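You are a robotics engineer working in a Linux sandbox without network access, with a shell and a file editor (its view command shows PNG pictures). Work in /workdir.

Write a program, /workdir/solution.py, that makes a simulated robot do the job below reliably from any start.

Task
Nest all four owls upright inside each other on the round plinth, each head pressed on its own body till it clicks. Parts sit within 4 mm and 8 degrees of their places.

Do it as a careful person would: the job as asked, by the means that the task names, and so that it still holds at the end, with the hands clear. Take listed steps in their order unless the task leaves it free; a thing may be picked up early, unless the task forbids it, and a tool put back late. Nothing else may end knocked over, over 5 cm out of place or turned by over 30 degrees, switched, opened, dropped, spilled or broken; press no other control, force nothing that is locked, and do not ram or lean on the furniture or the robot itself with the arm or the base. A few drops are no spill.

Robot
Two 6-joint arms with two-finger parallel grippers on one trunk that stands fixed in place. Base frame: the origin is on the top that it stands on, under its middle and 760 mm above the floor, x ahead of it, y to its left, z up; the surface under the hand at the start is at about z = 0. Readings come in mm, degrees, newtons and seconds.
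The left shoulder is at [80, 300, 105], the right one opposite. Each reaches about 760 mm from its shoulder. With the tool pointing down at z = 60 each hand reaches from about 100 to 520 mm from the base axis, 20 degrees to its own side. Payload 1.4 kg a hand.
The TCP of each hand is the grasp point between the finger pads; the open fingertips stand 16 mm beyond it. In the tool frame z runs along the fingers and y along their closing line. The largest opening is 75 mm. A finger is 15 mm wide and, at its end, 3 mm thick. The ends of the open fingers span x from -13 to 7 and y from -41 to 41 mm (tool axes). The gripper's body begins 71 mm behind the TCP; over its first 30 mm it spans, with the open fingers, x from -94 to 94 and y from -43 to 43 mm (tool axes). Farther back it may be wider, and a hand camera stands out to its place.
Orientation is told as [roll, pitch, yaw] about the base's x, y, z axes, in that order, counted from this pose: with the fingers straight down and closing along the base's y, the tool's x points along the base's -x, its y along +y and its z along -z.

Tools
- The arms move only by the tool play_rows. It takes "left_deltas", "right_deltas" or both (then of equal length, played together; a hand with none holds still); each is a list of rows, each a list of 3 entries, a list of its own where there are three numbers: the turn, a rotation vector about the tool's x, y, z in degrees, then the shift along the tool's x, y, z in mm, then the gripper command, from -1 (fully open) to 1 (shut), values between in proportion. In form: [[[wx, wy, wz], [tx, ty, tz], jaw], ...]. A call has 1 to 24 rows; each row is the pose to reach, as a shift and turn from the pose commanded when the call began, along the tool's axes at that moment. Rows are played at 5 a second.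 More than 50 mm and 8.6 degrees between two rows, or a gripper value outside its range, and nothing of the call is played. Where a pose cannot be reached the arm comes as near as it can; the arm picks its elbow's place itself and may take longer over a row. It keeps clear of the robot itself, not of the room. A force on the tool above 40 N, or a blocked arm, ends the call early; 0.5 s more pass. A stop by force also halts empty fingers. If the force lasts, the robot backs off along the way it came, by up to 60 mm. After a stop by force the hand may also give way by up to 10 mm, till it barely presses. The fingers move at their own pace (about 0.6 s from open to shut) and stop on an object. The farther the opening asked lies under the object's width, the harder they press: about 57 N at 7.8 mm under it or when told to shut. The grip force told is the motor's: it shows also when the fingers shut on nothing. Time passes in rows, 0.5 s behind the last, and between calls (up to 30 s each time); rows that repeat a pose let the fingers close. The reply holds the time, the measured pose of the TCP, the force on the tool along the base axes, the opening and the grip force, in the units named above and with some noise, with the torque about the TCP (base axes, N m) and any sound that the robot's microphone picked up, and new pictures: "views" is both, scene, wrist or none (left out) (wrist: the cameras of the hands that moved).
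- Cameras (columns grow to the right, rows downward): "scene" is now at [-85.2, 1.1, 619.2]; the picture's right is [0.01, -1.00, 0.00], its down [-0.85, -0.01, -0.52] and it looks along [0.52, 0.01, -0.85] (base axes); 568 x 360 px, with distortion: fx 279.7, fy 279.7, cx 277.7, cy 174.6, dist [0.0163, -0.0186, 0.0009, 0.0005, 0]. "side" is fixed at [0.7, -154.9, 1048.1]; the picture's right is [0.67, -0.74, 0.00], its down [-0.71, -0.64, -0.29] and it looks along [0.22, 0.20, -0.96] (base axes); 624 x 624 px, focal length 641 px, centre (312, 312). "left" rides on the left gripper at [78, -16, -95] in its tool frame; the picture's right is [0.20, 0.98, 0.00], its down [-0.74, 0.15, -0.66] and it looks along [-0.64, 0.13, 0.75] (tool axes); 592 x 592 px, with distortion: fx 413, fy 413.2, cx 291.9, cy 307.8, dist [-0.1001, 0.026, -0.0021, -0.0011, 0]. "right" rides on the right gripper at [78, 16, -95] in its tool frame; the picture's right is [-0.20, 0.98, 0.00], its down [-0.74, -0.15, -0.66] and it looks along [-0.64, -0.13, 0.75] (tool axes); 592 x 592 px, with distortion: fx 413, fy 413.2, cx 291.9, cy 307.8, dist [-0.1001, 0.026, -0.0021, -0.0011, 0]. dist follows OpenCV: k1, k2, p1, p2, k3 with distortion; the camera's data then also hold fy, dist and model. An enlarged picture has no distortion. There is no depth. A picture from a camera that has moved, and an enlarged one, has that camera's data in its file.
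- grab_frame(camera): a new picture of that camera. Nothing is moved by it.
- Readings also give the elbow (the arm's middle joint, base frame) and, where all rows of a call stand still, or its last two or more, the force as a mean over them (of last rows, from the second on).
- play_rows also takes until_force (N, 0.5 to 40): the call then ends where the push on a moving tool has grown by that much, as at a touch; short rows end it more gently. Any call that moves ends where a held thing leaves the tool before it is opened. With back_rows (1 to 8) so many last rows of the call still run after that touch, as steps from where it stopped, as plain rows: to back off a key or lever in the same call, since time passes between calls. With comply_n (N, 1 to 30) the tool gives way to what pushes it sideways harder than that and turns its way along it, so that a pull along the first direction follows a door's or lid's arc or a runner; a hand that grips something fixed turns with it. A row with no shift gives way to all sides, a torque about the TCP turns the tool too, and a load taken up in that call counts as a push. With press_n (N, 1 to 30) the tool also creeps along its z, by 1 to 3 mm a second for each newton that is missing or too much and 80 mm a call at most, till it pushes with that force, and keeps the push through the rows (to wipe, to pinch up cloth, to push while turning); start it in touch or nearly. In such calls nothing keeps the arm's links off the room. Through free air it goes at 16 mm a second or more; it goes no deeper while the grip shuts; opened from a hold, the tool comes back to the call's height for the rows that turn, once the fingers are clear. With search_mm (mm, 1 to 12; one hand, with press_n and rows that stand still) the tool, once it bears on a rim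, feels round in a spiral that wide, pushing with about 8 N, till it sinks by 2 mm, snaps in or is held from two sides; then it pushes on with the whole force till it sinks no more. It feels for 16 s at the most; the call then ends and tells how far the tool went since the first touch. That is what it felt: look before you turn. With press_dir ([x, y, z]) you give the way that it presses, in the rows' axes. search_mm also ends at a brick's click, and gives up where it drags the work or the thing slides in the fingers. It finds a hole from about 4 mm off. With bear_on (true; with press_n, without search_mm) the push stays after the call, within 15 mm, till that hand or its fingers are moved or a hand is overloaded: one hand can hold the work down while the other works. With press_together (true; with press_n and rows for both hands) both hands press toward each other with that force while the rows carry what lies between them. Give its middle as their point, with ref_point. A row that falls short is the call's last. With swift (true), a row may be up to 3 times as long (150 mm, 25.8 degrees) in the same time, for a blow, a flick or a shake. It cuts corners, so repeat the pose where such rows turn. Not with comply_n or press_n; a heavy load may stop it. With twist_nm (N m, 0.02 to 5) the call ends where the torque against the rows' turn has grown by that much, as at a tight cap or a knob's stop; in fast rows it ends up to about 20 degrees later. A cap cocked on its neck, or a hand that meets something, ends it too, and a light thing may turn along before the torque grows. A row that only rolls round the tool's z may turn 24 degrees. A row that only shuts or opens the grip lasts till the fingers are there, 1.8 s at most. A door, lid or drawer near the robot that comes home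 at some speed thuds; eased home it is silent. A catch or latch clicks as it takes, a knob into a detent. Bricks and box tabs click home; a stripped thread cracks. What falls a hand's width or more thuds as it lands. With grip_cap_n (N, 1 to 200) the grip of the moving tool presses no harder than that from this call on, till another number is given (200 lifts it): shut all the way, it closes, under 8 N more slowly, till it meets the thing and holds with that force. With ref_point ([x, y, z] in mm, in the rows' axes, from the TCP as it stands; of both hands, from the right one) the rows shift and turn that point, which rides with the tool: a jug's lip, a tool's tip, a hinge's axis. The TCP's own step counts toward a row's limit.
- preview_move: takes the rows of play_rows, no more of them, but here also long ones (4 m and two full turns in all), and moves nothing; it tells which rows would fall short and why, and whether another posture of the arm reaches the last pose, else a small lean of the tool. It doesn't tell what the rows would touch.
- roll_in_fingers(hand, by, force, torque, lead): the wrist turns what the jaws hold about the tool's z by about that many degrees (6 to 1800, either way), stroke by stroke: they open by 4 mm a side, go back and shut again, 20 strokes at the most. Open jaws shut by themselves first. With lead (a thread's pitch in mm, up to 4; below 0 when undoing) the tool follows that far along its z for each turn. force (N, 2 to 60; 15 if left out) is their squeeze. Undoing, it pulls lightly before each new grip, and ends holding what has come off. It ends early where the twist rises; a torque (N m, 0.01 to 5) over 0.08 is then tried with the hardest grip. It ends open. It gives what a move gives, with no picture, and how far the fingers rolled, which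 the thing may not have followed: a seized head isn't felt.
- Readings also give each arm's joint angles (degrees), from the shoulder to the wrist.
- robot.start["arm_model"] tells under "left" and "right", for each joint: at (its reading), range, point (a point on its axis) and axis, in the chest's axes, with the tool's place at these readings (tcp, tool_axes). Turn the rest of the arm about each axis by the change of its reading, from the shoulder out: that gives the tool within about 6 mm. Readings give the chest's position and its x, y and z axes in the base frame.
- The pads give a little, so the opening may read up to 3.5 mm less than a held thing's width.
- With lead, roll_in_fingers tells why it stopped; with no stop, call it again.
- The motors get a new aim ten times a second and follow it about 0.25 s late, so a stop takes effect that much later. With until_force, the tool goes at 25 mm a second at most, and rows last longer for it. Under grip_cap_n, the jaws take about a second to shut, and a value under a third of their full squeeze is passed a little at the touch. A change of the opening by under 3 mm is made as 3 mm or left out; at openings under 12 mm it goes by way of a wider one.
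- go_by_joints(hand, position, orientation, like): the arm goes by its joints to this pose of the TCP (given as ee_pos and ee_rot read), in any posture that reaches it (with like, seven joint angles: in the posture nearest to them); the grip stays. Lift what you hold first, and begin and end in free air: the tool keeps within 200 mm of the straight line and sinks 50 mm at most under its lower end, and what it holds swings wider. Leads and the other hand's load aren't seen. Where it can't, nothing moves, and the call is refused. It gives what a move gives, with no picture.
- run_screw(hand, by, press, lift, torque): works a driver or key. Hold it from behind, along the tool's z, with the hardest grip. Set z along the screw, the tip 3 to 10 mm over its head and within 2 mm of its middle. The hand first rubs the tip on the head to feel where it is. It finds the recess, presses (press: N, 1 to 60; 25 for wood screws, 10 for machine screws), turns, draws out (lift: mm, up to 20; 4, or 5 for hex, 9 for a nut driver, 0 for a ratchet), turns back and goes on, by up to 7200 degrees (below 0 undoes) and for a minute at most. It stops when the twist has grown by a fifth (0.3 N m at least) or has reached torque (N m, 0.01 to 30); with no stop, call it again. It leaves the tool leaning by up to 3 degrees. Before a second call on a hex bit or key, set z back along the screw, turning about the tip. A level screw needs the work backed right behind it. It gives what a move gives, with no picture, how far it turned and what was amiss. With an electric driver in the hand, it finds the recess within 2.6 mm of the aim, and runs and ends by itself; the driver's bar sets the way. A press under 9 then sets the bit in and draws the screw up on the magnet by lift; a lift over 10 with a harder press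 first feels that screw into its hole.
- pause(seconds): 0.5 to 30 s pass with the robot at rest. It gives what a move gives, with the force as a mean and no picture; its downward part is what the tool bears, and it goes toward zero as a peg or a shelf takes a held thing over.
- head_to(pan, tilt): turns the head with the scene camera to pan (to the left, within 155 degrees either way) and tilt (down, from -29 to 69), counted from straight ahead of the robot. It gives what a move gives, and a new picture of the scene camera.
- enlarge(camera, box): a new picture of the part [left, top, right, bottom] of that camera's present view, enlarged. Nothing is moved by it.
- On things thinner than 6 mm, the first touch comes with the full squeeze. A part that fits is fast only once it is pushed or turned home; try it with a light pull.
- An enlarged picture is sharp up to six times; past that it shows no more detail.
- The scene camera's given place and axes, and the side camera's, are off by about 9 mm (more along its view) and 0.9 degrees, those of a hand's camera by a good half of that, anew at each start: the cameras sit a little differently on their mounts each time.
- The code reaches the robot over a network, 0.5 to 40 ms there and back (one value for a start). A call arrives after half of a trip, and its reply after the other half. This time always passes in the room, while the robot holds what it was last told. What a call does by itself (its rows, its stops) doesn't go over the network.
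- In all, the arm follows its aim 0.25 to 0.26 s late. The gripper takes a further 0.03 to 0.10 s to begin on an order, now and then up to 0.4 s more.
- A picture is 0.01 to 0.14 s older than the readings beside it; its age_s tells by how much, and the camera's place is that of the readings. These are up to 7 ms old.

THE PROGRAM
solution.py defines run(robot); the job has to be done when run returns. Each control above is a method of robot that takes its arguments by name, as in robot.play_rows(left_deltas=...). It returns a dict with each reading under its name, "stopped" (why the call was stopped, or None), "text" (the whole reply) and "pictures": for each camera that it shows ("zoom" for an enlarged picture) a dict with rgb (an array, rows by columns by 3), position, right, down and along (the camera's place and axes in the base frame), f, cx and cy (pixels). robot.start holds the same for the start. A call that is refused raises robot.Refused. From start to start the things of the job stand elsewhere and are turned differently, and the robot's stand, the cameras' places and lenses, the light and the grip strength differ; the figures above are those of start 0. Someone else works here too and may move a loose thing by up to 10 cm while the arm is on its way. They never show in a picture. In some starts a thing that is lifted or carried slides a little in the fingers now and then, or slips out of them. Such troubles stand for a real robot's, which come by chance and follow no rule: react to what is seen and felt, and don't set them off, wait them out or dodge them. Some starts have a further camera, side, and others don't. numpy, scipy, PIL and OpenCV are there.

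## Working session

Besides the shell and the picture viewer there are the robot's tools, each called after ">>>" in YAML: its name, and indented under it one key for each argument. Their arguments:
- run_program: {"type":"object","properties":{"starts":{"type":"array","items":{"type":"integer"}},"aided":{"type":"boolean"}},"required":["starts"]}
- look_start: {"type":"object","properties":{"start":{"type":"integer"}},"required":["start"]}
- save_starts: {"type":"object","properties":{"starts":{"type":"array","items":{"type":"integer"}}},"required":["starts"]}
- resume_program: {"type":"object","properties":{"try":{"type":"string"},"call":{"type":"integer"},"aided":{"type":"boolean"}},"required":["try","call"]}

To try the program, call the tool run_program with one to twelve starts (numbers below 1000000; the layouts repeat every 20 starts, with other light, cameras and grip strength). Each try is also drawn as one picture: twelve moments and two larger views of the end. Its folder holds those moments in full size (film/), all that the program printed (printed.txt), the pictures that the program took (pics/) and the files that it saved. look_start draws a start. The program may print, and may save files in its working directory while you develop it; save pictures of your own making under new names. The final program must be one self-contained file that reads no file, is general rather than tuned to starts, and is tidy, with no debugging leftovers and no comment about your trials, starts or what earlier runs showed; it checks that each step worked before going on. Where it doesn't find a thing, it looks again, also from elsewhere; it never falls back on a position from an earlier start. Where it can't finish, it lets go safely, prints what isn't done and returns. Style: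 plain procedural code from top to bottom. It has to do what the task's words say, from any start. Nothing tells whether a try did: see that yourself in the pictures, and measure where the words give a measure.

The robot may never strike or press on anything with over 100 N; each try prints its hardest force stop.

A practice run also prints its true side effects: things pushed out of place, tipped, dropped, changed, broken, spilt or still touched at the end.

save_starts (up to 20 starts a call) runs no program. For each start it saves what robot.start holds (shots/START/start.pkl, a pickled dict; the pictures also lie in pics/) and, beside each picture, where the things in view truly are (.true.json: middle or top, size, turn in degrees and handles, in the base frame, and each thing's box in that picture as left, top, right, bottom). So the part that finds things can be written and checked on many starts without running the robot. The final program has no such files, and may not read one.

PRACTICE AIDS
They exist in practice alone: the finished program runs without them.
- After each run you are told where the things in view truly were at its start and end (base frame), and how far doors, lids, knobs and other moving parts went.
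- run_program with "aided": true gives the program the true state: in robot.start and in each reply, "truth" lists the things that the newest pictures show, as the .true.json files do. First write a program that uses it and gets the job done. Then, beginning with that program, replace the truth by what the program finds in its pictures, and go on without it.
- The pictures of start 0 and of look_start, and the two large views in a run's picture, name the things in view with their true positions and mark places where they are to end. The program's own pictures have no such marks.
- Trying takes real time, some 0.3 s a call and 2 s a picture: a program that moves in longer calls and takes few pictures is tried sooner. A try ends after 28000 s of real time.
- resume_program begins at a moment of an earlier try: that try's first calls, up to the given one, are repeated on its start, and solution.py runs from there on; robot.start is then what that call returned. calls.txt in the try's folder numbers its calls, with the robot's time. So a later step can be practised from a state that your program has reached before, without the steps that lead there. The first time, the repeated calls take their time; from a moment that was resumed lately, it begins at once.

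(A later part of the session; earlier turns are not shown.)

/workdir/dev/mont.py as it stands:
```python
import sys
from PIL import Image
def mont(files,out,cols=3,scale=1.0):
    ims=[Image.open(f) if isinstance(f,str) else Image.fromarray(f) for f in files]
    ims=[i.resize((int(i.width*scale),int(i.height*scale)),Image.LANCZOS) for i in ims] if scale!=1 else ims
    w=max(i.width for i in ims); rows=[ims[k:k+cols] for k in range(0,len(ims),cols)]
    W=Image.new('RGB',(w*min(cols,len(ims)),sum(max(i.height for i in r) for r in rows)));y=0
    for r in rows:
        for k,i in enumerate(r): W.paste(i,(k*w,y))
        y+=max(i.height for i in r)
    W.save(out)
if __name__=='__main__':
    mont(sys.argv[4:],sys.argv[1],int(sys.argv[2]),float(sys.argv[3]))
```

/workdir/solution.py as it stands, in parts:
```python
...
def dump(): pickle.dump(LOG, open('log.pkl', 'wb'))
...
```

```bash
cd /workdir; cut -c1-260 runs/007_start0/printed.txt | head -150
```

```text
left [-11.41856979   0.86508121  15.47481219] 0.851063829787234
right [-3.82257378 -0.3037678  -2.00532635] 0.989247311827957
===== large owl body
approach r t 7.1 [ 345.6 -237.1  129.4] err [ 0.3 -1.5  4.7] [ 0.3 -0.1 -0. ] F [2.2, 0.4, 2.8] open 75.2 0.2  []
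    large owl body [ 344.1 -247.    24.1] [0.066 0.085 0.994] 0.71
approach r t 8.4 [ 343.9 -242.4   75.5] err [-0.7 -0.8  3.4] [ 0.2 -0.4 -0. ] F [0.3, -0.1, 1.7] open 75.2 0.1  []
    large owl body [ 346.6 -243.2   26.7] [0.057 0.082 0.995] 0.75
approach r t 11.6 [ 344.4 -242.2   44.4] err [-1.4  0.3 -4.2] [-0.3  0.5  0.1] F [0.7, 0.0, -1.0] open 75.2 0.1  []
    large owl body [ 348.  -240.6   27.6] [0.057 0.078 0.995] 0.52
grip r t 13.2 [ 344.3 -242.    44.5] err [-1.5  0.5 -4.1] [-0.1  0.7  0. ] F [0.1, -0.2, -0.6] open 57.2 27.0  []
lift r t 14.3 [ 343.  -242.3  113.5] err [-2.8  0.2 -5.1] [-0.3  1.2  0. ] F [-1.0, -0.1, -1.3] open 57.2 26.9  []
    large owl body [ 346.2 -242.    96.9] [0.082 0.077 0.994] 0.66
in hand [ 0.7  0.7 16.9] [-0.323 -0.01  -0.946]
over 53 r t 17.3 [294.5   3.1  94.1] err [-3.  -2.8  0.9] [-0.5  0.  -0. ] F [-1.6, -4.1, -1.9] open 57.2 27.0  []
    large owl body [297.1   6.7  77.8] [-0.     0.017  1.   ] 0.65
    owl plinth [310.5  -5.2   3.1] [-0.002  0.083  0.997] 0.86
   foot above table 60.6 off [-13.3   7.1  -0.6] angle 3.8 in hand [ 1.   0.4 16.8]
over 28 r t 20.6 [306.4  -5.1  59.6] err [-2.9  0.4 -1.1] [-0.   0.3  0.2] F [-1.2, -0.8, -1.6] open 57.2 27.0  []
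    large owl body [308.6  -2.9  42.8] [0.004 0.087 0.996] 0.67
    owl plinth [309.9  -3.4   3.8] [0.001 0.088 0.996] 0.83
   foot above table 24.0 off [-1.4 -2.9  0.3] angle 0.1 in hand [ 1.4  0.5 17. ]
over 21 r t 23.5 [309.5  -0.4  56.2] err [-0.8 -1.4  0.9] [-0.1  0.  -0.1] F [0.8, 1.4, -0.4] open 57.2 26.7  []
    large owl body [312.1   1.8  39.8] [-0.007  0.083  0.997] 0.7
    owl plinth [309.2  -2.8   4.3] [-0.     0.084  0.996] 0.8
   foot above table 20.8 off [ 3.1  1.6 -0.1] angle 0.4 in hand [ 1.2  0.3 16.7]
over 14 r t 24.3 [309.3  -0.9  55.6] err [1.9 0.2 6.9] [ 0.1 -0.5 -0.3] F [0.5, 0.6, 3.6] open 57.2 27.3  []
    large owl body [311.9   1.7  39. ] [-0.011  0.079  0.997] 0.7
    owl plinth [309.   -2.5   4.1] [0.    0.085 0.996] 0.8
   foot above table 20.2 off [ 3.1  1.4 -0.1] angle 0.7 in hand [ 1.2  0.3 16.7]
open r t 25.3 [308.5  -2.4  52.2] err [ 1.1 -1.3  3.5] [-0.2 -0.3 -0.3] F [0.1, -0.1, 0.8] open 68.4 0.1  []
TRUTH placed [('large body', [303.0, 11.0, 39.0], 7), ('medium body', [228.0, -101.0, 28.0], 0), ('small body', [326.0, -101.0, 24.0], 0), ('baby owl', [280.0, -195.0, 30.0], 0), ('large head', [257.0, 287.0, 34.0], 16), ('medium head', [282.0, 110.0, 26.0], 1
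===== medium owl body
approach r t 29.6 [ 227.  -101.4  123.4] err [0.8 1.7 0.7] [-0.6 -0.1  0.2] F [0.6, 0.5, 1.1] open 68.4 0.0  []
    medium owl body [ 238.7 -121.1   24.9] [0.027 0.098 0.995] 0.71
approach r t 31.5 [ 239.2 -118.    78.3] err [-1.4  0.3  5. ] [ 0.4  0.1 -0.2] F [0.6, -0.7, 0.9] open 68.4 0.0  []
    medium owl body [ 237.8 -117.5   24.2] [0.019 0.096 0.995] 0.67
approach r t 34.6 [ 235.  -118.5   42.9] err [ 0.3 -0.4 -1.8] [-0.4  0.4 -0.2] F [0.6, 0.4, -0.3] open 68.4 0.1  []
    medium owl body [ 236.9 -113.8   25. ] [0.002 0.106 0.994] 0.63
grip r t 36.4 [ 235.1 -117.7   45.2] err [0.4 0.4 0.5] [ 0.2  0.1 -0.1] F [1.2, 0.0, 0.5] open 46.0 27.5  []
lift r t 37.5 [ 233.1 -120.3  110.9] err [-1.6 -2.2 -3.8] [-0.4  0.5 -0.1] F [0.3, 0.5, -1.3] open 46.0 27.2  []
    medium owl body [ 234.7 -119.2   92.3] [0.034 0.104 0.994] 0.58
in hand [ 2.2  0.4 18.6] [-0.317 -0.007 -0.948]
over 97 r t 39.6 [304.6   1.  131.1] err [-2.5 -3.8  0.7] [ 0.1  0.3 -0.3] F [-2.0, -3.4, -1.8] open 46.0 27.6  []
    medium owl body [306.6   3.1 112.5] [0.004 0.087 0.996] 0.58
    large owl body [313.1  -6.8  36.6] [-0.103  0.054  0.993] 0.7
   foot above table 92.7 off [-0.7  5.2 -0.4] angle 6.4 in hand [ 1.9  0.8 18.7]
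over 72 r t 42.6 [303.   -7.8 111.6] err [ 0.  -2.6 -0.3] [ 0.1 -0.  -0.2] F [-1.9, -1.5, -1.5] open 46.0 26.8  []
    medium owl body [307.1  -5.6  93.4] [-0.104  0.053  0.993] 0.59
    large owl body [313.6  -5.7  34.8] [-0.097  0.058  0.994] 0.76
   foot above table 74.9 off [-0.6 -3.2  0.1] angle 0.5 in hand [ 2.2  0.3 18.6]
over 65 r t 45.6 [304.2  -5.  100.5] err [0.3 0.1 3. ] [-0.1 -0.2  0.3] F [0.3, -0.3, 0.2] open 46.0 27.4  []
    medium owl body [307.9  -2.9  82.1] [-0.094  0.062  0.994] 0.58
    large owl body [313.4  -4.4  34.8] [-0.091  0.058  0.994] 0.89
   foot above table 63.6 off [-1.1 -1.3 -0. ] angle 0.3 in hand [ 2.4  0.6 18.7]
over 42 r t 46.9 [310.7  -1.1  83.6] err [3.6 4.1 7.5] [ 1.  -1.1  0.2] F [0.9, 2.7, 2.2] open 46.0 27.5  []
    medium owl body [316.6   2.8  64.7] [-0.13   0.018  0.991] 0.55
    large owl body [317.5  -0.4  36.1] [0.016 0.155 0.988] 0.79
   foot above table 45.2 off [ 1.5  1.4 -0.2] angle 11.5 in hand [ 2.4  0.6 18.7]
open r t 47.9 [309.7  -2.8  80.2] err [2.6 2.4 4.1] [ 0.6 -1.   0.2] F [-0.5, 0.7, 1.1] open 57.2 0.2  []
TRUTH placed [('large body', [301.0, 10.0, 37.0], 0), ('medium body', [301.0, 9.0, 37.0], 0), ('small body', [326.0, -101.0, 24.0], 0), ('baby owl', [280.0, -195.0, 30.0], 0), ('large head', [257.0, 287.0, 34.0], 16), ('medium head', [282.0, 110.0, 26.0], 12),
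===== small owl body
approach r t 51.9 [ 325.3 -101.5  115.8] err [ 1.5  1.2 -0.9] [-0.5  0.2 -0.1] F [2.2, 1.5, 1.4] open 57.2 0.1  []
    small owl body [ 328.4 -119.3   22.4] [0.078 0.101 0.992] 0.65
approach r t 54.4 [ 331.  -115.    74.7] err [-4.   0.6  0.5] [0.2 0.4 0. ] F [-2.6, -1.1, -1.1] open 57.2 0.1  []
    small owl body [ 328.  -116.1   22.6] [0.074 0.105 0.992] 0.65
approach r t 57.4 [ 326.  -115.7   38.2] err [-0.6  0.5  0.8] [ 0.2 -0.   0.1] F [-1.7, -0.2, 0.0] open 57.2 0.1  []
    small owl body [ 326.9 -113.1   23.7] [0.056 0.099 0.994] 0.56
grip r t 59.2 [ 326.2 -115.8   38.2] err [-0.4  0.4  0.8] [ 0.2 -0.  -0. ] F [0.1, -0.4, 0.3] open 34.8 27.0  []
lift r t 60.4 [ 326.1 -116.7  101.1] err [-0.5 -0.5 -6.3] [-0.2  0.5  0.1] F [-0.5, -0.1, -1.0] open 34.8 26.5  []
    small owl body [ 327.7 -115.2   86.5] [0.064 0.11  0.992] 0.63
in hand [ 0.4  0.8 14.8] [-0.288  0.011 -0.957]
over 97 r t 62.5 [300.4  -5.9 125. ] err [-3.  -3.1 -0.6] [0.2 0.4 0.2] F [-0.6, -1.5, -0.9] open 34.8 27.3  []
    small owl body [304.   -2.5 110.5] [-0.087  0.054  0.995] 0.63
    large owl body [311.   -8.7  33.9] [0.016 0.104 0.994] 0.68
   foot above table 96.8 off [-6.6 -1.   0.2] angle 6.5 in hand [-0.4  0.5 15.3]
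over 72 r t 65.6 [309.7  -7.2  96.8] err [-0.6 -0.4 -5.6] [-0.8  0.6 -0. ] F [-0.2, 0.3, -0.8] open 34.8 27.1  []
    small owl body [310.7  -5.3  82.2] [0.029 0.116 0.993] 0.62
    large owl body [310.1  -6.3  34.2] [0.025 0.103 0.994] 0.81
   foot above table 67.8 off [-0.7 -4.1  0.4] angle 0.8 in hand [ 0.7  0.9 14.7]
over 65 r t 68.5 [310.5  -3.6  94.7] err [1.2 0.8 2.8] [ 0.2 -0.5  0.3] F [-0.8, -0.1, 0.4] open 34.8 26.9  []
    small owl body [311.9  -1.2  80.3] [0.02  0.097 0.995] 0.59
    large owl body [310.3  -6.1  34.3] [0.023 0.104 0.994] 0.85
   foot above table 66.3 off [ 0.6  0.1 -0. ] angle 0.4 in hand [ 0.3  0.8 14.6]
over 47 r t 69.8 [311.8  -1.   79.4] err [3.5 5.3 6.6] [ 1.4 -1.3  0.3] F [2.2, 2.7, 1.6] open 34.8 26.9  []
    small owl body [319.2   5.9  61.1] [-0.139 -0.054  0.989] 0.39
    large owl body [311.8  -1.3  35.7] [0.151 0.214 0.965] 0.64
   foot above table 48.5 off [ 7.7  5.4 -2.4] angle 22.8 in hand [ 0.3  0.8 14.6]
open r t 70.7 [311.   -2.7  77.5] err [2.7 3.6 4.7] [ 1.  -0.9 -0. ] F [1.0, -0.1, 2.4] open 45.6 0.0  []
TRUTH placed [('large body', [301.0, 10.0, 37.0], 0), ('medium body', [301.0, 10.0, 37.0], 0), ('small body', [302.0, 9.0, 37.0], 0), ('baby owl', [280.0, -195.0, 30.0], 0), ('large head', [257.0, 287.0, 34.0], 16), ('medium head', [282.0, 110.0, 26.0], 12), (
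===== baby owl
approach r t 75.3 [ 279.6 -196.3  124.3] err [ 2.1 -0.1  0.6] [-0.4  0.  -0. ] F [2.2, 1.5, 1.6] open 45.6 0.0  []
    baby owl [ 281.9 -212.2   22.3] [0.102 0.096 0.99 ] 0.97
approach r t 76.6 [ 283.4 -207.    77.8] err [0.5 1.1 2.5] [ 0.4 -0.4  0. ] F [-0.7, 0.3, 1.0] open 45.6 0.0  []
    baby owl [ 282.1 -208.3   24.1] [0.11  0.102 0.989] 0.93
approach r t 78.3 [ 282.5 -207.9   43.3] err [1.4 0.5 3.8] [ 0.6 -0.3  0.1] F [0.3, -0.5, 0.9] open 45.6 0.1  []
    baby owl [ 283.1 -204.2   22.4] [0.035 0.076 0.996] 0.83
grip r t 80.3 [ 281.8 -208.    41.5] err [0.7 0.4 2. ] [ 0.1 -0.3  0.1] F [0.6, -0.4, 1.0] open 23.2 26.4  []
lift r t 81.4 [ 278.9 -209.5  104.7] err [-2.2 -1.1 -4.8] [-0.2  0.5  0.1] F [-0.1, -0.1, -2.0] open 23.2 27.0  []
    baby owl [ 282.3 -208.5   83.8] [-0.028  0.122  0.992] 0.65
in hand [-0.3  0.5 21.2] [-0.179  0.072 -0.981]
over 97 r t 84.1 [311.7  -4.3 141.4] err [-0.  -4.6  3.5] [ 0.  -0.4 -0.3] F [-2.0, -2.4, -1.2] open 23.2 27.2  []
    baby owl [314.6  -0.9 122. ] [0.217 0.223 0.95 ] 0.63
    large owl body [307.6 -10.   36.2] [0.024 0.1   0.995] 0.72
   foot above table 101.0 off [ 0.6 -2.3  0.2] angle 13.4 in hand [-2.7 -0.5 19.7]
over 72 r t 87.2 [302.2 -11.8 113.1] err [-0.6 -2.7 -0.8] [-0.3  0.1 -0. ] F [-2.0, -1.5, -1.2] open 23.2 27.2  []
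    baby owl [307.6  -6.2  94.2] [-0.112  0.045  0.993] 0.5
    large owl body [310.4  -8.3  32.3] [0.023 0.107 0.994] 0.75
   foot above table 75.9 off [-1.2 -3.2  0.4] angle 8.6 in hand [-1.5  0.2 20.4]
over 65 r t 90.3 [308.7  -7.  102.2] err [0.3 1.5 1.4] [-0.2 -0.7 -0.1] F [-0.1, -0.1, 0.3] open 23.2 27.4  []
    baby owl [314.7  -0.5  80.6] [0.251 0.249 0.935] 0.52
    large owl body [309.   -6.9  34.1] [0.023 0.099 0.995] 0.85
   foot above table 61.9 off [-0.5 -1.6  0.2] angle 16.0 in hand [-4.8 -0.9 22.9]
over 40 r t 91.8 [300.6 -14.8  83.4] err [1.8 0.9 6.4] [ 0.7 -0.3 -0.2] F [0.9, 1.3, 4.3] open 23.2 27.2  []
    baby owl [306.8  -7.9  64. ] [-0.246 -0.066  0.967] 0.37
    large owl body [310.1  -3.7  29.3] [0.007 0.102 0.995] 0.7
   foot above table 49.1 off [ 2.  -4.1  0.4] angle 17.5 in hand [-4.8 -0.9 22.9]
open r t 92.6 [299.2 -16.4  79.2] err [ 0.4 -0.7  2.2] [ 0.3 -0.1 -0.2] F [0.4, 0.1, 0.1] open 35.2 0.1  []
TRUTH placed [('large body', [301.0, 10.0, 37.0], 0), ('medium body', [301.0, 10.0, 37.0], 0), ('small body', [302.0, 11.0, 37.0], 0), ('baby owl', [304.0, 19.0, 64.0], 50), ('large head', [257.0, 287.0, 34.0], 16), ('medium head', [282.0, 110.0, 26.0], 12), (
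===== small owl head
approach l t 99.2 [200.8 155.6 113.8] err [ 0.7 -0.4  2.1] [-0.3  0.1  0.1] F [-0.2, -1.4, 1.4] open 56.0 0.1  []
    small owl head [204.3 146.6  27.5] [-0.043  0.027  0.999] 0.89
approach l t 100.3 [199.8 150.7  74.3] err [0.1 0.5 2.3] [-0.1  0.3 -0. ] F [0.3, -0.3, 1.1] open 56.0 0.0  []
    small owl head [202.7 145.7  28.1] [-0.032  0.014  0.999] 0.8
approach l t 103.4 [199.8 149.   37.5] err [-1.9  3.1 -3.1] [ 0.4  0.5 -0.5] F [1.0, 1.1, -1.2] open 56.0 0.0  []
    small owl head [204.3 144.3  25. ] [0.029 0.016 0.999] 0.57
grip l t 105.0 [199.8 148.9  37.5] err [-1.9  3.  -3.1] [ 0.3  0.5 -0.2] F [0.8, -0.5, 0.2] open 34.4 26.7  []
lift l t 106.1 [201.6 147.3 108.3] err [-0.1  1.4 -2.3] [ 0.2  0.4 -0.3] F [0.4, 0.3, -1.9] open 34.4 26.7  []
    small owl head [209.2 142.   92.1] [0.099 0.092 0.991] 0.41
in hand [-3.1  1.5 18.3] [-0.337  0.148 -0.93 ]
over 107 l t 108.6 [289.6  16.8 139.8] err [-1.5  2.2  0. ] [-0.1  0.3 -0. ] F [-1.4, 2.8, -0.9] open 34.4 26.7  []
    small owl head [299.1  11.3 123.4] [ 0.023 -0.003  1.   ] 0.41
    large owl body [ 3.009e+02 -1.000e-01  4.180e+01] [-0.  0.  1.] 0.73
   foot above table 100.6 off [-2.2 11.4 -0. ] angle 1.3 in hand [-4.   1.4 19.3]
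over 82 l t 111.5 [291.3   6.8 119.1] err [-0.   1.8 -4.8] [ 0.5 -0.2  0.2] F [0.2, 0.2, -1.5] open 34.4 26.9  []
    small owl head [301.    2.2 103.3] [ 0.034 -0.01   0.999] 0.41
    large owl body [3.022e+02 3.000e-01 4.120e+01] [ 0.005 -0.002  1.   ] 0.76
   foot above table 81.1 off [-2.   2.2  0. ] angle 1.8 in hand [-3.4  1.8 18.7]
over 75 l t 114.5 [292.2   5.2 113.5] err [-1.   0.6 -1.8] [0.2 0.4 0.2] F [0.4, -2.0, 0.1] open 34.4 26.9  []
    small owl head [301.3   1.4  98.7] [ 0.05  -0.114  0.992] 0.47
    large owl body [302.2   1.   41.2] [ 0.005 -0.006  1.   ] 0.72
   foot above table 76.6 off [-2.   2.6  0. ] angle 6.7 in hand [-2.3  1.8 17.6]
over 52 l t 116.0 [299.7   2.8 109. ] err [ 6.  -2.9 19.1] [-1.2 -2.7  0.4] F [0.2, -1.3, 8.3] open 34.8 26.6  []
    small owl head [308.8  -2.7  96.7] [-0.002 -0.155  0.988] 0.48
    large owl body [302.6   1.5  42.4] [-0.007  0.003  1.   ] 0.71
   foot above table 73.5 off [ 6.5 -1.7  0. ] angle 9.1 in hand [-2.3  1.8 17.6]
open l t 117.0 [296.4   2.8  99.2] err [ 2.7 -2.9  9.3] [-0.6 -1.2 -0.1] F [0.3, 0.0, 1.7] open 45.6 0.1  []
TRUTH placed [('large body', [301.0, 10.0, 37.0], 0), ('medium body', [301.0, 9.0, 37.0], 0), ('small body', [301.0, 8.0, 37.0], 0), ('baby owl', [305.0, 16.0, 64.0], 56), ('large head', [257.0, 287.0, 34.0], 16), ('medium head', [282.0, 110.0, 26.0], 12), ('s
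    small owl head [304.9   4.6  74.6] [-0.013  0.015  1.   ] 0.02
above l t 122.0 [303.6   6.3 113.9] err [-1.7  1.   2. ] [-0.2 -0.1  0.3] F [-2.6, 3.0, -1.4] open 0.0 0.0  []
press 6 l t 122.7 [304.7   5.3 111.9] err [-0.6 -0.1  6. ] [-0.4 -0.3  0.3] F [-1.1, 0.1, 2.1] open 0.0 0.1  []
```

```bash
cd /workdir/runs/007_start0; ls | head -80 | tr '\n' ' '; python ../../dev/mont.py /tmp/a.png 5 0.62 v003.png v004.png v007.png v011.png v016.png v019.png v024.png v027.png v028.png v031.png v035.png v036.png v039.png v040.png v048.png
```

```text
calls.txt film film.png log.pkl pics printed.txt solution.py v001.png v002.png v003.png v004.png v005.png v006.png v007.png v008.png v009.png v010.png v011.png v012.png v013.png v014.png v015.png v016.png v017.png v018.png v019.png v020.png v021.png v022.png v023.png v024.png v025.png v026.png v027.png v028.png v029.png v030.png v031.png v032.png v033.png v034.png v035.png v036.png v037.png v038.png v039.png v040.png v041.png v042.png v043.png v044.png v045.png v046.png v047.png v048.png v049.png v050.png v051.png v052.png v053.png v054.png v055.png v056.png v057.png v058.png v059.png 
```

View /tmp/a.png

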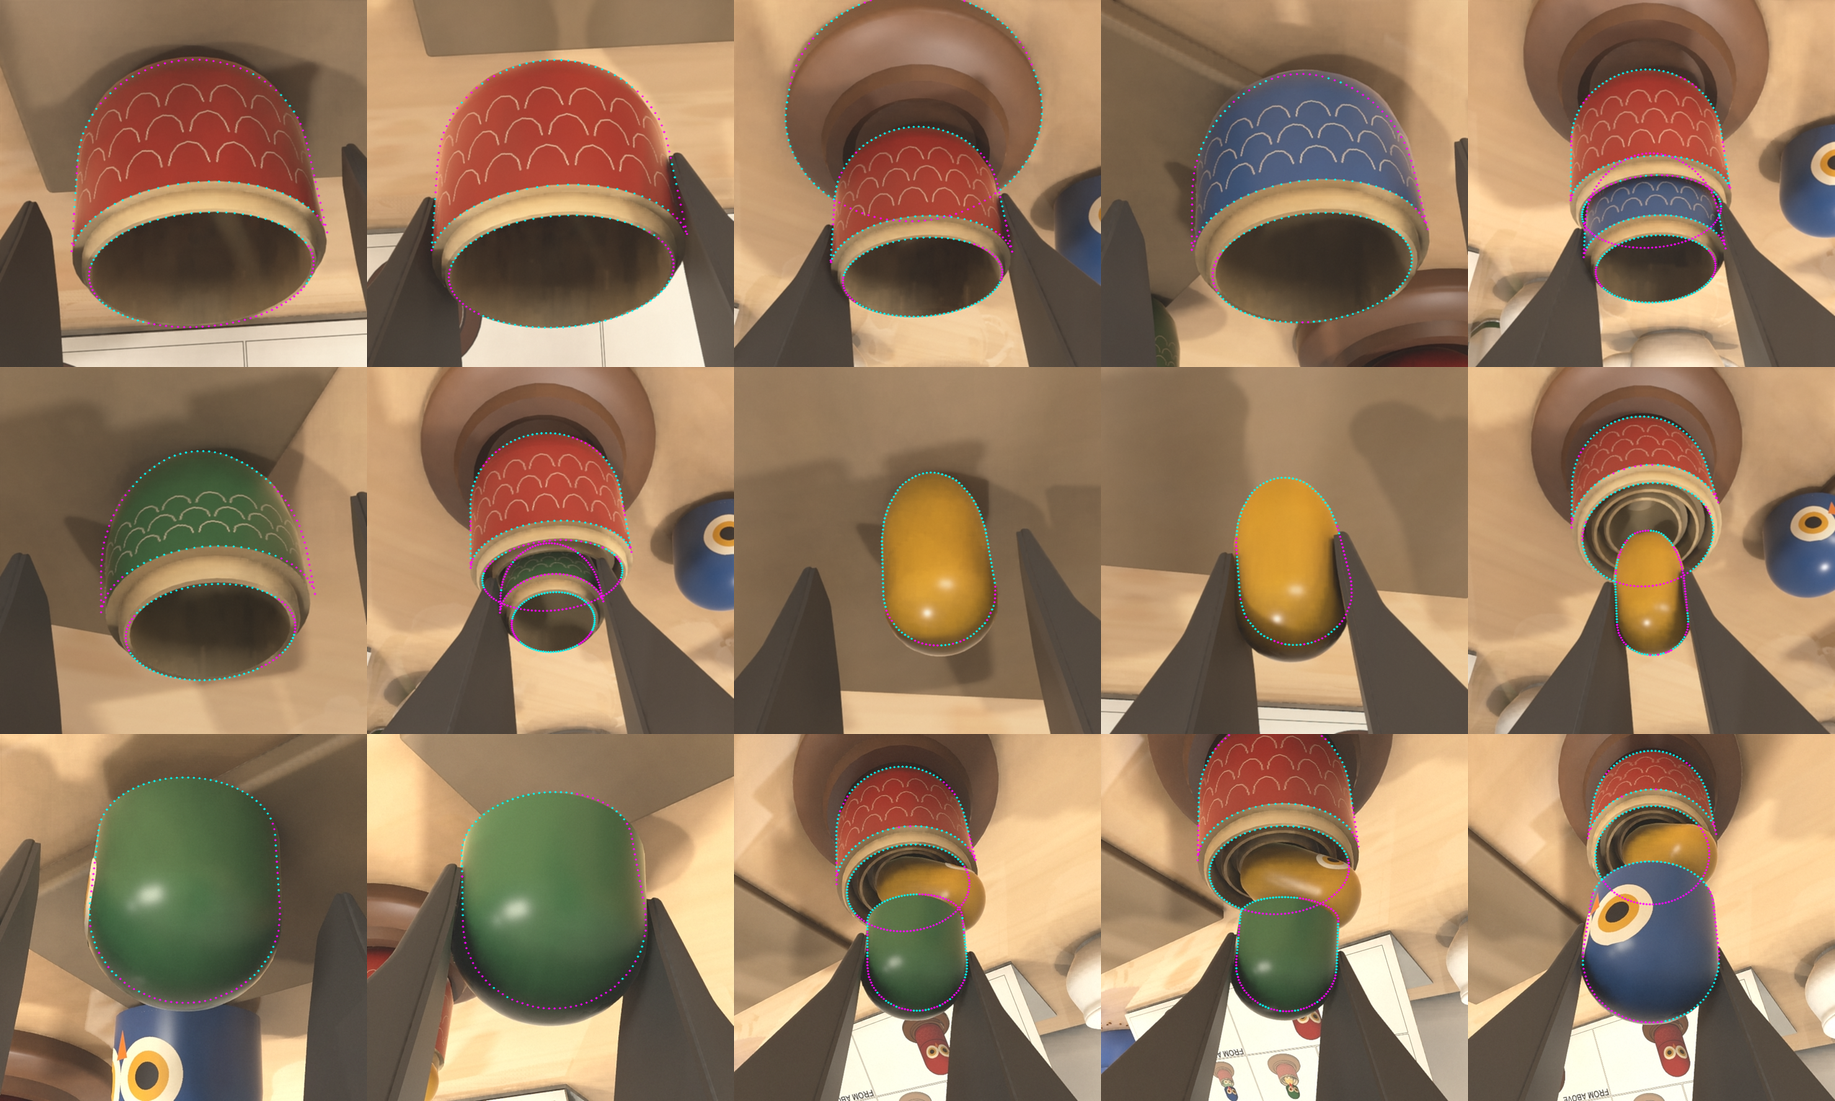

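```bash
cd /workdir/dev; cat > j1.py <<'EOF'
import sys,pickle,numpy as np
exec(open('v1.py').read());exec(open('ik0.py').read());exec(open('a1.py').read())
print(open('../runs/007_start0/calls.txt').read()[:1500])
L=pickle.load(open('../runs/007_start0/log.pkl','rb'))
print(L[5][1]['text'])
print([k for k in L[5][1]])
EOF
python j1.py; cat e4.py; cat ../runs/006_start0/printed.txt | cut -c1-200 | head -40
```

```text
1 2.8 s play_rows
2 4.7 s play_rows
3 6.2 s play_rows
4 7.1 s play_rows
5 7.1 s enlarge
6 8.4 s play_rows
7 8.4 s enlarge
8 9.5 s play_rows
9 10.2 s play_rows
10 10.9 s play_rows
11 11.6 s play_rows
12 11.6 s enlarge
13 13.2 s play_rows
14 14.3 s play_rows
15 14.3 s enlarge
16 15.1 s play_rows
17 17.3 s play_rows
18 17.3 s enlarge
19 18.4 s play_rows
20 19.1 s play_rows
21 19.9 s play_rows
22 20.6 s play_rows
23 20.6 s enlarge
24 21.4 s play_rows
25 22.1 s play_rows
26 22.8 s play_rows
27 23.5 s play_rows
28 23.5 s enlarge
29 24.3 s play_rows
30 24.3 s enlarge
31 25.3 s play_rows
32 26.2 s play_rows
33 26.2 s enlarge
34 26.3 s grab_frame
35 27.4 s play_rows
36 28.7 s play_rows
37 29.6 s play_rows
38 29.6 s enlarge
39 30.8 s play_rows
40 31.5 s play_rows
41 31.5 s enlarge
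42 32.5 s play_rows
43 33.2 s play_rows
44 33.9 s play_rows
45 34.6 s play_rows
46 34.6 s enlarge
47 36.4 s play_rows
48 37.5 s play_rows
49 37.5 s enlarge
50 38.3 s play_rows
51 39.6 s play_rows
52 39.6 s enlarge
53 40.5 s play_rows
54 41.2 s play_rows
55 41.9 s play_rows
56 42.6 s play_rows
57 42.6 s enlarge
58 43.5 s play_rows
59 44.2 s play_rows
60 44.9 s play_rows
61 45.6 s play_rows
62 45.6 s enlarge
63 46.9 s play_rows
64 46.9 s enlarge
65 47.9 s play_rows
66 48.8 s play_rows
67 48.8 s enlarge
68 48.8 s grab_frame
69 49.8 s play_rows
70 51.0 s play_rows
71 51.9 s play_rows
72 51.9 s enlarge
73 53.0 s play_rows
74 53.6 s play_rows
75 54.4 s play_rows
76 54.4 s enlarge
77 55.3 s play_rows
78 56.0 s play_
1.94 times; it has an f, cx and cy of its own
['stopped', 'text', '1.94 times; it has an f, cx and cy of its own', 'truth', 'pictures', 'state', 'hand', 'shift', 'table']
turn=rv
def unit(v): return np.asarray(v,float)/np.linalg.norm(v)
def play(h,qs):
    pc,Rc=S[h]; poses=[tool_pose(h,q) for q in qs]
    rows=[[np.degrees(logR(Rc.T@b)).tolist(),(Rc.T@(a-pc)).tolist(),-1] for a,b in poses]
    r=note(S['robot'].play_rows(**{h+'_deltas':rows})); S[h]=poses[-1]
def run(robot):
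    init(robot); rng=np.random.default_rng(1); out=[]
    DEAD=np.array([0.27,0.3,0.3,0.4,0.2,0.4])
    for h,p0,R in (('right',np.array([290,-60,105.]),tool(45,15)),('left',np.array([260,20,130.]),tool(-55,15))):
      joints(h,p0,R)
      for strat in 'ABCDE':
        E=[]
        for trial in range(7):
            p=p0+rng.uniform(-4,4,3)
            qg=joint_angles(h,p,R); errs=[]
            extra=np.zeros(6)
            for it in range(4):
                pm,Rm=meas(h); q=joint_angles(h,pm,Rm); qc=joint_angles(h,*S[h]); miss=qg-q
                sg=np.sign(miss)*(np.abs(miss)>0.07)
                if strat=='A': qs=[qg if it==0 else qc+miss]
                if strat=='B':
                    if it: extra=np.where((sg==last)&(np.abs(q-qlast)<0.1),extra+0.25,0)
                    qs=[qg+sg*(DEAD+extra)]
                if strat=='C':
                    if it==0: qs=[qg+sg*DEAD]
                    else:
                        J=np.array([(tool_pose(h,q+0.1*np.eye(6)[j])[0]-tool_pose(h,q)[0])[:2]/0.1 for j in (3,4)]).T
                        d=np.linalg.solve(J,(p-pm)[:2]); n=q.copy(); n[3:5]+=d+np.sign(d)*(np.abs(d)>0.07)*DEAD[3:5]; n[:3]=(qc[:3]+q[:3])/2; qs=[n]
                if strat=='D': qs=[qg+sg*np.maximum(DEAD,1.0-np.abs(miss)),qg+sg*DEAD*0.7]
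                if strat=='E':
                    if it==0: bias=DEAD.copy()
                    else: bias=bias+miss*0.8
                    qs=[qg-1.3,qg-1.3,qg-0.4+bias,qg+bias]
                last=sg;qlast=q
                play(h,qs); pm,Rm=meas(h)
                errs.append([np.linalg.norm((pm-p)[:2]),abs((pm-p)[2])])
                out.append((h,strat,it,qg,qs,q,joint_angles(h,pm,Rm)))
            E.append(errs)
        E=np.array(E)
        print(h,strat,'xy mean',E[:,:,0].mean(0).round(2),'max',E[:,:,0].max(0).round(1),'z',E[:,:,1].mean(0).round(2))
      joints(h,[300,250*SIDE[h],170],tool(0,15))
    pickle.dump(out,open('settle.pkl','wb'))
right A xy mean [1.27 0.77 0.65 0.33] max [2.5 2.  1.7 0.6] z [1.38 1.21 0.59 0.53]
right B xy mean [1.67 1.58 0.92 1.16] max [2.5 3.2 1.4 1.7] z [1.19 0.64 0.53 0.65]
right C xy mean [1.01 1.04 0.62 0.77] max [1.7 2.3 1.1 2.3] z [1.13 1.22 1.27 1.36]
right D xy mean [1.82 1.47 1.45 1.76] max [3.7 2.4 3.2 2.7] z [1.87 1.1  1.21 0.55]
right E xy mean [1.1  1.34 1.47 1.75] max [1.5 2.8 2.1 3. ] z [1.63 1.33 0.66 1.48]
left A xy mean [2.14 0.82 1.5  1.13] max [3.7 1.5 3.6 2. ] z [1.73 0.91 0.98 0.89]
left B xy mean [1.37 1.47 0.96 0.83] max [2.1 2.1 1.5 1.5] z [0.7  0.59 0.59 0.29]
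left C xy mean [1.37 1.17 0.66 0.79] max [2.8 1.9 1.1 1.6] z [1.48 1.78 1.92 2.03]
left D xy mean [1.73 1.57 1.64 1.77] max [3.  2.5 3.1 2.5] z [1.15 0.86 0.55 0.54]
left E xy mean [0.88 1.51 1.37 1.24] max [1.5 2.1 2.3 2. ] z [1.77 0.89 1.17 1.25]
```

```bash
cd /workdir/dev; mkdir -p /tmp/w; cat > j1.py <<'EOF'
import sys,pickle,numpy as np,os,io,contextlib
L=pickle.load(open('../runs/007_start0/log.pkl','rb'))
src=open('../runs/007_start0/solution.py').read()
os.chdir('/tmp/w')
G={};exec(src,G);G['dump']=lambda:None;G['keep']=lambda *a:None
out=[]
class Fake:
    start=L[0][1];i=0
    def __getattr__(s,n):
        def f(**k):
            s.i+=1;r=L[s.i][1]
            if n=='play_rows':
                h='left' if 'left_deltas' in k else 'right';rows=k[h+'_deltas'];p,R=G['S']['aim'][h]
                qs=[G['joint_angles'](h,p+R@np.array(x[1]),R@G['turn'](np.radians(x[0]))) for x in rows]
                q0=G['joint_angles'](h,*G['pose'](h));qc0=G['joint_angles'](h,p,R)
                q1=G['joint_angles'](h,np.array(r[h+'_ee_pos']),G['Rotation'].from_euler('xyz',r[h+'_ee_rot'],degrees=True).as_matrix()@G['DOWN'])
                out.append((h,qc0,q0,qs,q1,r[h+'_wrist_force']))
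            return {a:b for a,b in r.items() if a!='state'}
        return f
with contextlib.redirect_stdout(io.StringIO()): G['run'](Fake())
pickle.dump(out,open('/tmp/w/j.pkl','wb'))
np.set_printoptions(precision=2,suppress=True,linewidth=200,formatter={'float':lambda x:'%6.2f'%x})
for h,qc0,q0,qs,q1,F in out[:75]:
    print(h[0],'dcmd',qs[-1]-qc0,'dq',q1-q0,'lag',qs[-1]-q1)
EOF
python j1.py
```

```text
l dcmd [ -0.52 -65.22  32.17 -12.75   0.51  -0.52] dq [ -0.25 -64.69  31.00 -11.90   0.89  -0.33] lag [ -0.27  -0.52   1.17  -0.85  -0.39  -0.19]
r dcmd [ -0.49 -66.17  34.14 -14.17   0.11  -0.29] dq [ -1.01 -65.64  33.91 -14.17  -0.01  -0.24] lag [  0.48  -0.53   0.23  -0.01   0.11  -0.09]
r dcmd [ 12.72  37.82  -9.06  -1.76   0.00  -0.00] dq [ 12.72  36.48  -8.13  -0.94  -0.29  -0.42] lag [  0.47   0.81  -0.70  -0.82   0.40   0.34]
r dcmd [ -0.00  -0.62   9.72  -9.09   0.00   0.00] dq [ -0.01  -0.00   8.17  -9.07  -0.01  -0.01] lag [  0.48   0.19   0.86  -0.85   0.41   0.34]
r dcmd [  1.35   5.40   6.30  -6.66   4.31  -0.00] dq [  1.64   4.86   7.16  -7.23   4.59   0.23] lag [  0.18   0.74  -0.00  -0.28   0.14   0.12]
r dcmd [ -0.17   1.80   5.39  -7.51  -0.25  -0.12] dq [  0.12   2.29   5.03  -7.42  -0.07   0.12] lag [ -0.10   0.25   0.36  -0.38  -0.04  -0.12]
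r dcmd [ -0.29  -0.57   0.45  -0.11  -0.18  -0.24] dq [ -0.28   0.00   0.65  -0.37  -0.04  -0.17] lag [ -0.12  -0.33   0.16  -0.12  -0.18  -0.18]
r dcmd [ -0.01  -0.58  -0.20   0.27  -0.14  -0.06] dq [ -0.04  -0.16   0.09  -0.03  -0.19   0.05] lag [ -0.09  -0.75  -0.14   0.18  -0.13  -0.30]
r dcmd [  0.03  -0.41  -0.30   0.30   0.05  -0.12] dq [  0.16  -0.62  -0.04   0.14   0.12  -0.33] lag [ -0.22  -0.55  -0.40   0.34  -0.20  -0.09]
r dcmd [  0.00   0.00   0.00   0.00   0.00   0.00] dq [ -0.07   0.07  -0.12   0.15  -0.19   0.03] lag [ -0.15  -0.62  -0.28   0.19  -0.00  -0.12]
r dcmd [  0.00  -2.57 -13.53  16.10   0.00   0.00] dq [  0.01  -2.63 -13.28  16.41   0.00   0.00] lag [ -0.16  -0.56  -0.53  -0.12  -0.01  -0.12]
r dcmd [  0.00   0.00   0.00   0.00   0.00   0.00] dq [ -0.06   0.01   0.02  -0.03  -0.01  -0.06] lag [ -0.10  -0.57  -0.54  -0.09   0.01  -0.06]
r dcmd [ 38.81  17.19 -13.85  -7.76  -3.21   0.52] dq [ 38.95  16.14 -14.01  -7.29  -2.84   0.63] lag [ -0.24   0.49  -0.38  -0.56  -0.37  -0.17]
r dcmd [ -1.16   4.17   1.32  -2.63   1.92  -1.96] dq [ -1.07   4.14   0.89  -2.81   1.37  -1.80] lag [ -0.32   0.52   0.05  -0.38   0.18  -0.33]
r dcmd [ -0.10   0.03   0.51   0.10   0.55  -0.16] dq [ -0.17   0.14   0.07  -0.04   0.33  -0.26] lag [ -0.25   0.40   0.49  -0.24   0.41  -0.23]
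r dcmd [  0.07  -0.12   0.44   0.14   0.22   0.10] dq [ -0.02   0.04   0.89  -0.04   0.35   0.07] lag [ -0.17   0.25   0.03  -0.05   0.27  -0.20]
r dcmd [  0.09  -0.17  -0.45   0.19  -0.13   0.03] dq [  0.22  -0.03  -0.03   0.06   0.01   0.02] lag [ -0.30   0.11  -0.39   0.08   0.13  -0.19]
r dcmd [  0.16   0.71  -0.24  -0.52   0.19   0.21] dq [ -0.06   0.07  -0.01  -0.15  -0.02  -0.05] lag [ -0.09   0.75  -0.61  -0.29   0.35   0.07]
r dcmd [  0.21   0.65  -0.24  -0.36   0.21   0.26] dq [  0.08   0.83  -0.42  -0.11   0.03   0.07] lag [  0.05   0.58  -0.44  -0.55   0.53   0.26]
r dcmd [  0.13  -0.18   0.19  -0.26   0.18   0.19] dq [  0.13   0.02  -0.03   0.01   0.58   0.32] lag [  0.05   0.38  -0.22  -0.83   0.12   0.12]
r dcmd [  0.00  -0.20   0.22  -0.28  -0.41  -0.13] dq [  0.04  -0.08   0.15  -0.86  -0.21   0.05] lag [  0.01   0.26  -0.14  -0.25  -0.07  -0.05]
r dcmd [  0.00  -0.15   1.71  -1.25  -0.34  -0.09] dq [ -0.02  -0.27   0.53  -0.47  -0.01  -0.02] lag [  0.04   0.38   1.04  -1.04  -0.40  -0.11]
r dcmd [  0.00   0.00   0.00   0.00   0.00   0.00] dq [ -0.04   0.06   0.67  -0.44  -0.00  -0.04] lag [  0.08   0.31   0.36  -0.60  -0.39  -0.07]
r dcmd [  0.00  -1.44  -8.33   9.78   0.00   0.00] dq [  0.02  -0.32  -7.39   8.71  -0.07   0.01] lag [  0.06  -0.81  -0.58   0.47  -0.32  -0.09]
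r dcmd [  0.00   1.24 -16.89  15.65   0.00   0.00] dq [ -0.06  -0.04 -16.48  15.62  -0.04  -0.05] lag [  0.12   0.47  -0.99   0.50  -0.29  -0.03]
r dcmd [ -2.01 -31.73  34.98  -5.73  -2.99   1.56] dq [ -1.58 -30.58  33.31  -5.04  -2.80   1.47] lag [ -0.31  -0.68   0.68  -0.20  -0.48   0.06]
r dcmd [  0.00  -0.69   9.69  -9.00   0.00  -0.00] dq [  0.12  -0.60   9.53  -8.73   0.04   0.12] lag [ -0.43  -0.77   0.84  -0.47  -0.52  -0.06]
r dcmd [ -2.98   4.34   5.91  -5.46   1.25  -3.31] dq [ -3.21   2.76   6.02  -4.75   0.51  -2.83] lag [ -0.20   0.81   0.73  -1.18   0.22  -0.54]
r dcmd [  0.26   1.56  -0.12  -0.70   0.74  -0.44] dq [  0.11   1.77  -0.00  -0.92   0.69  -0.68] lag [ -0.05   0.61   0.61  -0.96   0.26  -0.30]
r dcmd [  0.63   1.32   6.88  -8.66   0.37   0.64] dq [  0.39   1.53   6.93  -9.09   0.48   0.10] lag [  0.19   0.39   0.56  -0.53   0.15   0.25]
r dcmd [  0.25  -0.39   0.08   0.47  -0.11   0.55] dq [  0.10   0.11   0.19  -0.06  -0.15   0.58] lag [  0.34  -0.11   0.45  -0.01   0.19   0.21]
r dcmd [  0.15  -0.50  -0.11   0.53   0.05  -0.03] dq [  0.13  -0.12   0.02   0.50   0.05   0.12] lag [  0.36  -0.50   0.33   0.02   0.19   0.06]
r dcmd [  0.02  -0.38  -0.13   0.03  -0.00  -0.15] dq [  0.25  -0.28   0.06   0.11   0.18  -0.05] lag [  0.13  -0.60   0.14  -0.06   0.01  -0.04]
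r dcmd [  0.00   0.00   0.00   0.00   0.00   0.00] dq [  0.02  -0.58   0.01  -0.02  -0.12   0.03] lag [  0.11  -0.02   0.13  -0.04   0.13  -0.07]
r dcmd [  0.00  -2.79 -13.72  16.51   0.00   0.00] dq [ -0.03  -2.79 -12.76  16.25   0.03  -0.04] lag [  0.15  -0.02  -0.82   0.22   0.11  -0.03]
r dcmd [  0.00  -0.01  -3.56   3.57   0.00   0.00] dq [  0.07  -0.04  -3.53   3.47   0.01   0.07] lag [  0.08   0.01  -0.84   0.31   0.10  -0.09]
r dcmd [  4.29  30.09 -34.30   2.88   0.96   1.87] dq [  4.19  29.16 -34.01   3.13   0.82   1.95] lag [  0.17   0.94  -1.13   0.07   0.24  -0.18]
r dcmd [  1.14  -6.91  14.88 -13.21   3.82  -0.38] dq [  0.92  -4.63  12.84 -12.31   3.60  -0.45] lag [  0.40  -1.34   0.90  -0.83   0.46  -0.11]
r dcmd [  0.24  -2.20   1.78  -0.72   0.22   0.09] dq [  0.29  -2.98   2.54  -1.39   0.19  -0.19] lag [  0.35  -0.56   0.14  -0.16   0.49   0.17]
r dcmd [ -0.06   0.75  -0.70   0.63   0.02   0.28] dq [  0.00   0.06  -0.09   0.17   0.24   0.38] lag [  0.28   0.13  -0.47   0.30   0.27   0.06]
r dcmd [ -0.06   0.69  -0.62   0.46  -0.22  -0.11] dq [ -0.04   0.28  -0.33   0.44  -0.01  -0.04] lag [  0.26   0.54  -0.76   0.32   0.06  -0.00]
r dcmd [ -0.06   1.26   0.56  -1.37  -0.23  -0.11] dq [  0.10   1.18  -0.06  -0.91  -0.16   0.10] lag [  0.10   0.61  -0.15  -0.14  -0.01  -0.21]
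r dcmd [ -0.16   0.08   0.61  -0.46  -0.06  -0.21] dq [ -0.17   0.29   0.21  -0.24  -0.02  -0.35] lag [  0.11   0.41   0.26  -0.36  -0.05  -0.07]
r dcmd [  0.01  -0.21   0.41  -0.23  -0.04   0.14] dq [  0.06   0.01   0.02  -0.03  -0.01  -0.04] lag [  0.06   0.19   0.65  -0.56  -0.08   0.11]
r dcmd [ -0.05  -0.21   0.39  -0.20  -0.03   0.18] dq [  0.06  -0.09   0.47  -0.19  -0.01  -0.04] lag [ -0.06   0.07   0.58  -0.57  -0.11   0.33]
r dcmd [ -0.52   0.87   3.76  -4.78  -0.35  -0.11] dq [ -0.53   0.53   3.42  -5.54  -0.25  -0.01] lag [ -0.05   0.41   0.92   0.19  -0.21   0.24]
r dcmd [  0.00   0.00   0.00   0.00   0.00   0.00] dq [  0.01   0.04   0.67  -0.31   0.11   0.01] lag [ -0.07   0.37   0.25   0.50  -0.33   0.23]
r dcmd [  0.00  -0.76  -9.28  10.04   0.00   0.00] dq [  0.07  -0.12  -7.55   9.47   0.03  -0.04] lag [ -0.14  -0.26  -1.48   1.07  -0.36   0.27]
r dcmd [  0.00   0.83  -9.98   9.14   0.00   0.00] dq [ -0.16   0.11 -11.24   9.61  -0.09  -0.14] lag [  0.02   0.47  -0.22   0.60  -0.27   0.40]
r dcmd [-16.12 -11.36  14.08  -1.38  -6.38   1.11] dq [-15.84 -10.02  13.07  -0.57  -6.30   1.66] lag [ -0.25  -0.88   0.79  -0.21  -0.35  -0.15]
r dcmd [  0.00  -0.39   9.53  -9.15   0.00   0.00] dq [ -0.10  -0.39   9.50  -8.90   0.00   0.00] lag [ -0.16  -0.88   0.82  -0.45  -0.35  -0.15]
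r dcmd [ -1.59   5.99   1.94  -1.38   1.25  -2.18] dq [ -1.41   4.43   2.68  -1.46   0.97  -1.96] lag [ -0.34   0.68   0.08  -0.37  -0.07  -0.37]
r dcmd [ -0.17   1.58  -0.82   0.12   0.29  -0.19] dq [ -0.24   1.69  -0.23   0.13  -0.09  -0.24] lag [ -0.27   0.57  -0.51  -0.38   0.31  -0.32]
r dcmd [  0.06  -0.12  -0.55  -0.03   0.37   0.05] dq [  0.04  -0.01  -0.62  -0.17   0.28   0.04] lag [ -0.25   0.46  -0.44  -0.24   0.40  -0.32]
r dcmd [  0.46   1.03   6.72  -7.72   0.46   0.34] dq [  0.11   0.97   5.73  -7.32   0.38   0.01] lag [  0.10   0.52   0.55  -0.64   0.48   0.01]
r dcmd [  0.36   0.08   0.98  -0.42   0.08   0.33] dq [  0.19   0.14   1.03  -0.57   0.26   0.19] lag [  0.27   0.47   0.50  -0.49   0.30   0.16]
r dcmd [  0.16  -0.08  -0.03   0.16  -0.18   0.15] dq [  0.40  -0.06   0.29  -0.12   0.06   0.30] lag [  0.03   0.45   0.17  -0.21   0.07   0.00]
r dcmd [ -0.24  -0.02  -0.33   0.28  -0.23  -0.15] dq [ -0.15   0.21  -0.06   0.05  -0.32  -0.15] lag [ -0.06   0.22  -0.09   0.02   0.15  -0.00]
r dcmd [  0.00   0.00   0.00   0.00   0.00   0.00] dq [ -0.04   0.02  -0.03   0.01   0.01   0.06] lag [ -0.02   0.20  -0.06   0.01   0.14  -0.07]
r dcmd [  0.00  -2.80 -12.78  15.58   0.00   0.00] dq [ -0.10  -2.16 -11.94  14.79  -0.02  -0.20] lag [  0.08  -0.45  -0.90   0.80   0.16   0.13]
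r dcmd [  0.00  -0.05  -4.07   4.12   0.00   0.00] dq [ -0.09  -0.18  -4.22   4.60   0.01   0.01] lag [  0.17  -0.32  -0.75   0.32   0.15   0.13]
r dcmd [ 17.33   7.15  -8.48  -5.40   3.55   0.96] dq [ 17.40   5.89  -7.89  -5.42   3.24   0.91] lag [  0.10   0.93  -1.33   0.35   0.47   0.17]
r dcmd [ -2.36   7.08  -4.80   3.50  -3.29  -1.26] dq [ -1.84   7.52  -5.60   3.68  -2.38  -0.84] lag [ -0.43   0.49  -0.53   0.17  -0.44  -0.24]
r dcmd [ -0.55  -0.44   0.95  -0.29  -0.90  -0.44] dq [ -0.62   0.07  -0.03  -0.02  -0.84  -0.22] lag [ -0.35  -0.02   0.45  -0.11  -0.50  -0.47]
r dcmd [  0.07  -0.52   0.98  -0.28  -0.05  -0.23] dq [ -0.04  -0.07   1.20  -0.23  -0.25  -0.44] lag [ -0.24  -0.47   0.24  -0.15  -0.30  -0.26]
r dcmd [  0.12  -0.45  -0.21  -0.05   0.19   0.21] dq [ -0.06  -0.06   0.06  -0.10   0.00   0.04] lag [ -0.06  -0.86  -0.04  -0.10  -0.11  -0.09]
r dcmd [  0.13  -0.01   0.76  -1.47  -0.25   0.25] dq [  0.22  -0.36   0.65  -1.39   0.08   0.12] lag [ -0.15  -0.51   0.08  -0.18  -0.44   0.04]
r dcmd [ -0.08   0.35   0.10  -0.06  -0.33   0.13] dq [ -0.15   0.10  -0.09   0.11  -0.51  -0.05] lag [ -0.08  -0.26   0.26  -0.35  -0.26   0.21]
r dcmd [  0.06   0.26   0.17  -0.17   0.17   0.17] dq [  0.05   0.02   0.05  -0.37   0.10   0.05] lag [ -0.07  -0.02   0.38  -0.14  -0.19   0.33]
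r dcmd [  0.01   0.24   0.12   0.21   0.07   0.12] dq [ -0.02   0.04   0.16   0.10   0.05   0.17] lag [ -0.03   0.19   0.34  -0.03  -0.16   0.28]
r dcmd [ -0.01   0.25   4.00  -3.83   0.11  -0.12] dq [  0.12  -0.13   3.71  -4.58   0.07   0.03] lag [ -0.16   0.58   0.63   0.72  -0.12   0.13]
r dcmd [  0.00   0.00   0.00   0.00   0.00   0.00] dq [ -0.10   0.22   0.10   0.29  -0.04   0.19] lag [ -0.06   0.36   0.53   0.42  -0.08  -0.05]
r dcmd [  0.00  -0.22  -9.93  10.14   0.00   0.00] dq [ -0.15   0.26  -8.96  10.30  -0.08  -0.16] lag [  0.09  -0.12  -0.43   0.27  -0.01   0.11]
r dcmd [  0.00   1.78 -12.34  10.55   0.00   0.00] dq [ -0.01   1.48 -12.49  10.61   0.08  -0.01] lag [  0.10   0.19  -0.28   0.22  -0.09   0.11]
r dcmd [-25.06 -39.63  44.12 -11.56  -1.32   1.88] dq [-24.80 -38.69  43.54 -11.59  -1.02   1.96] lag [ -0.16  -0.75   0.29   0.25  -0.39   0.03]
```

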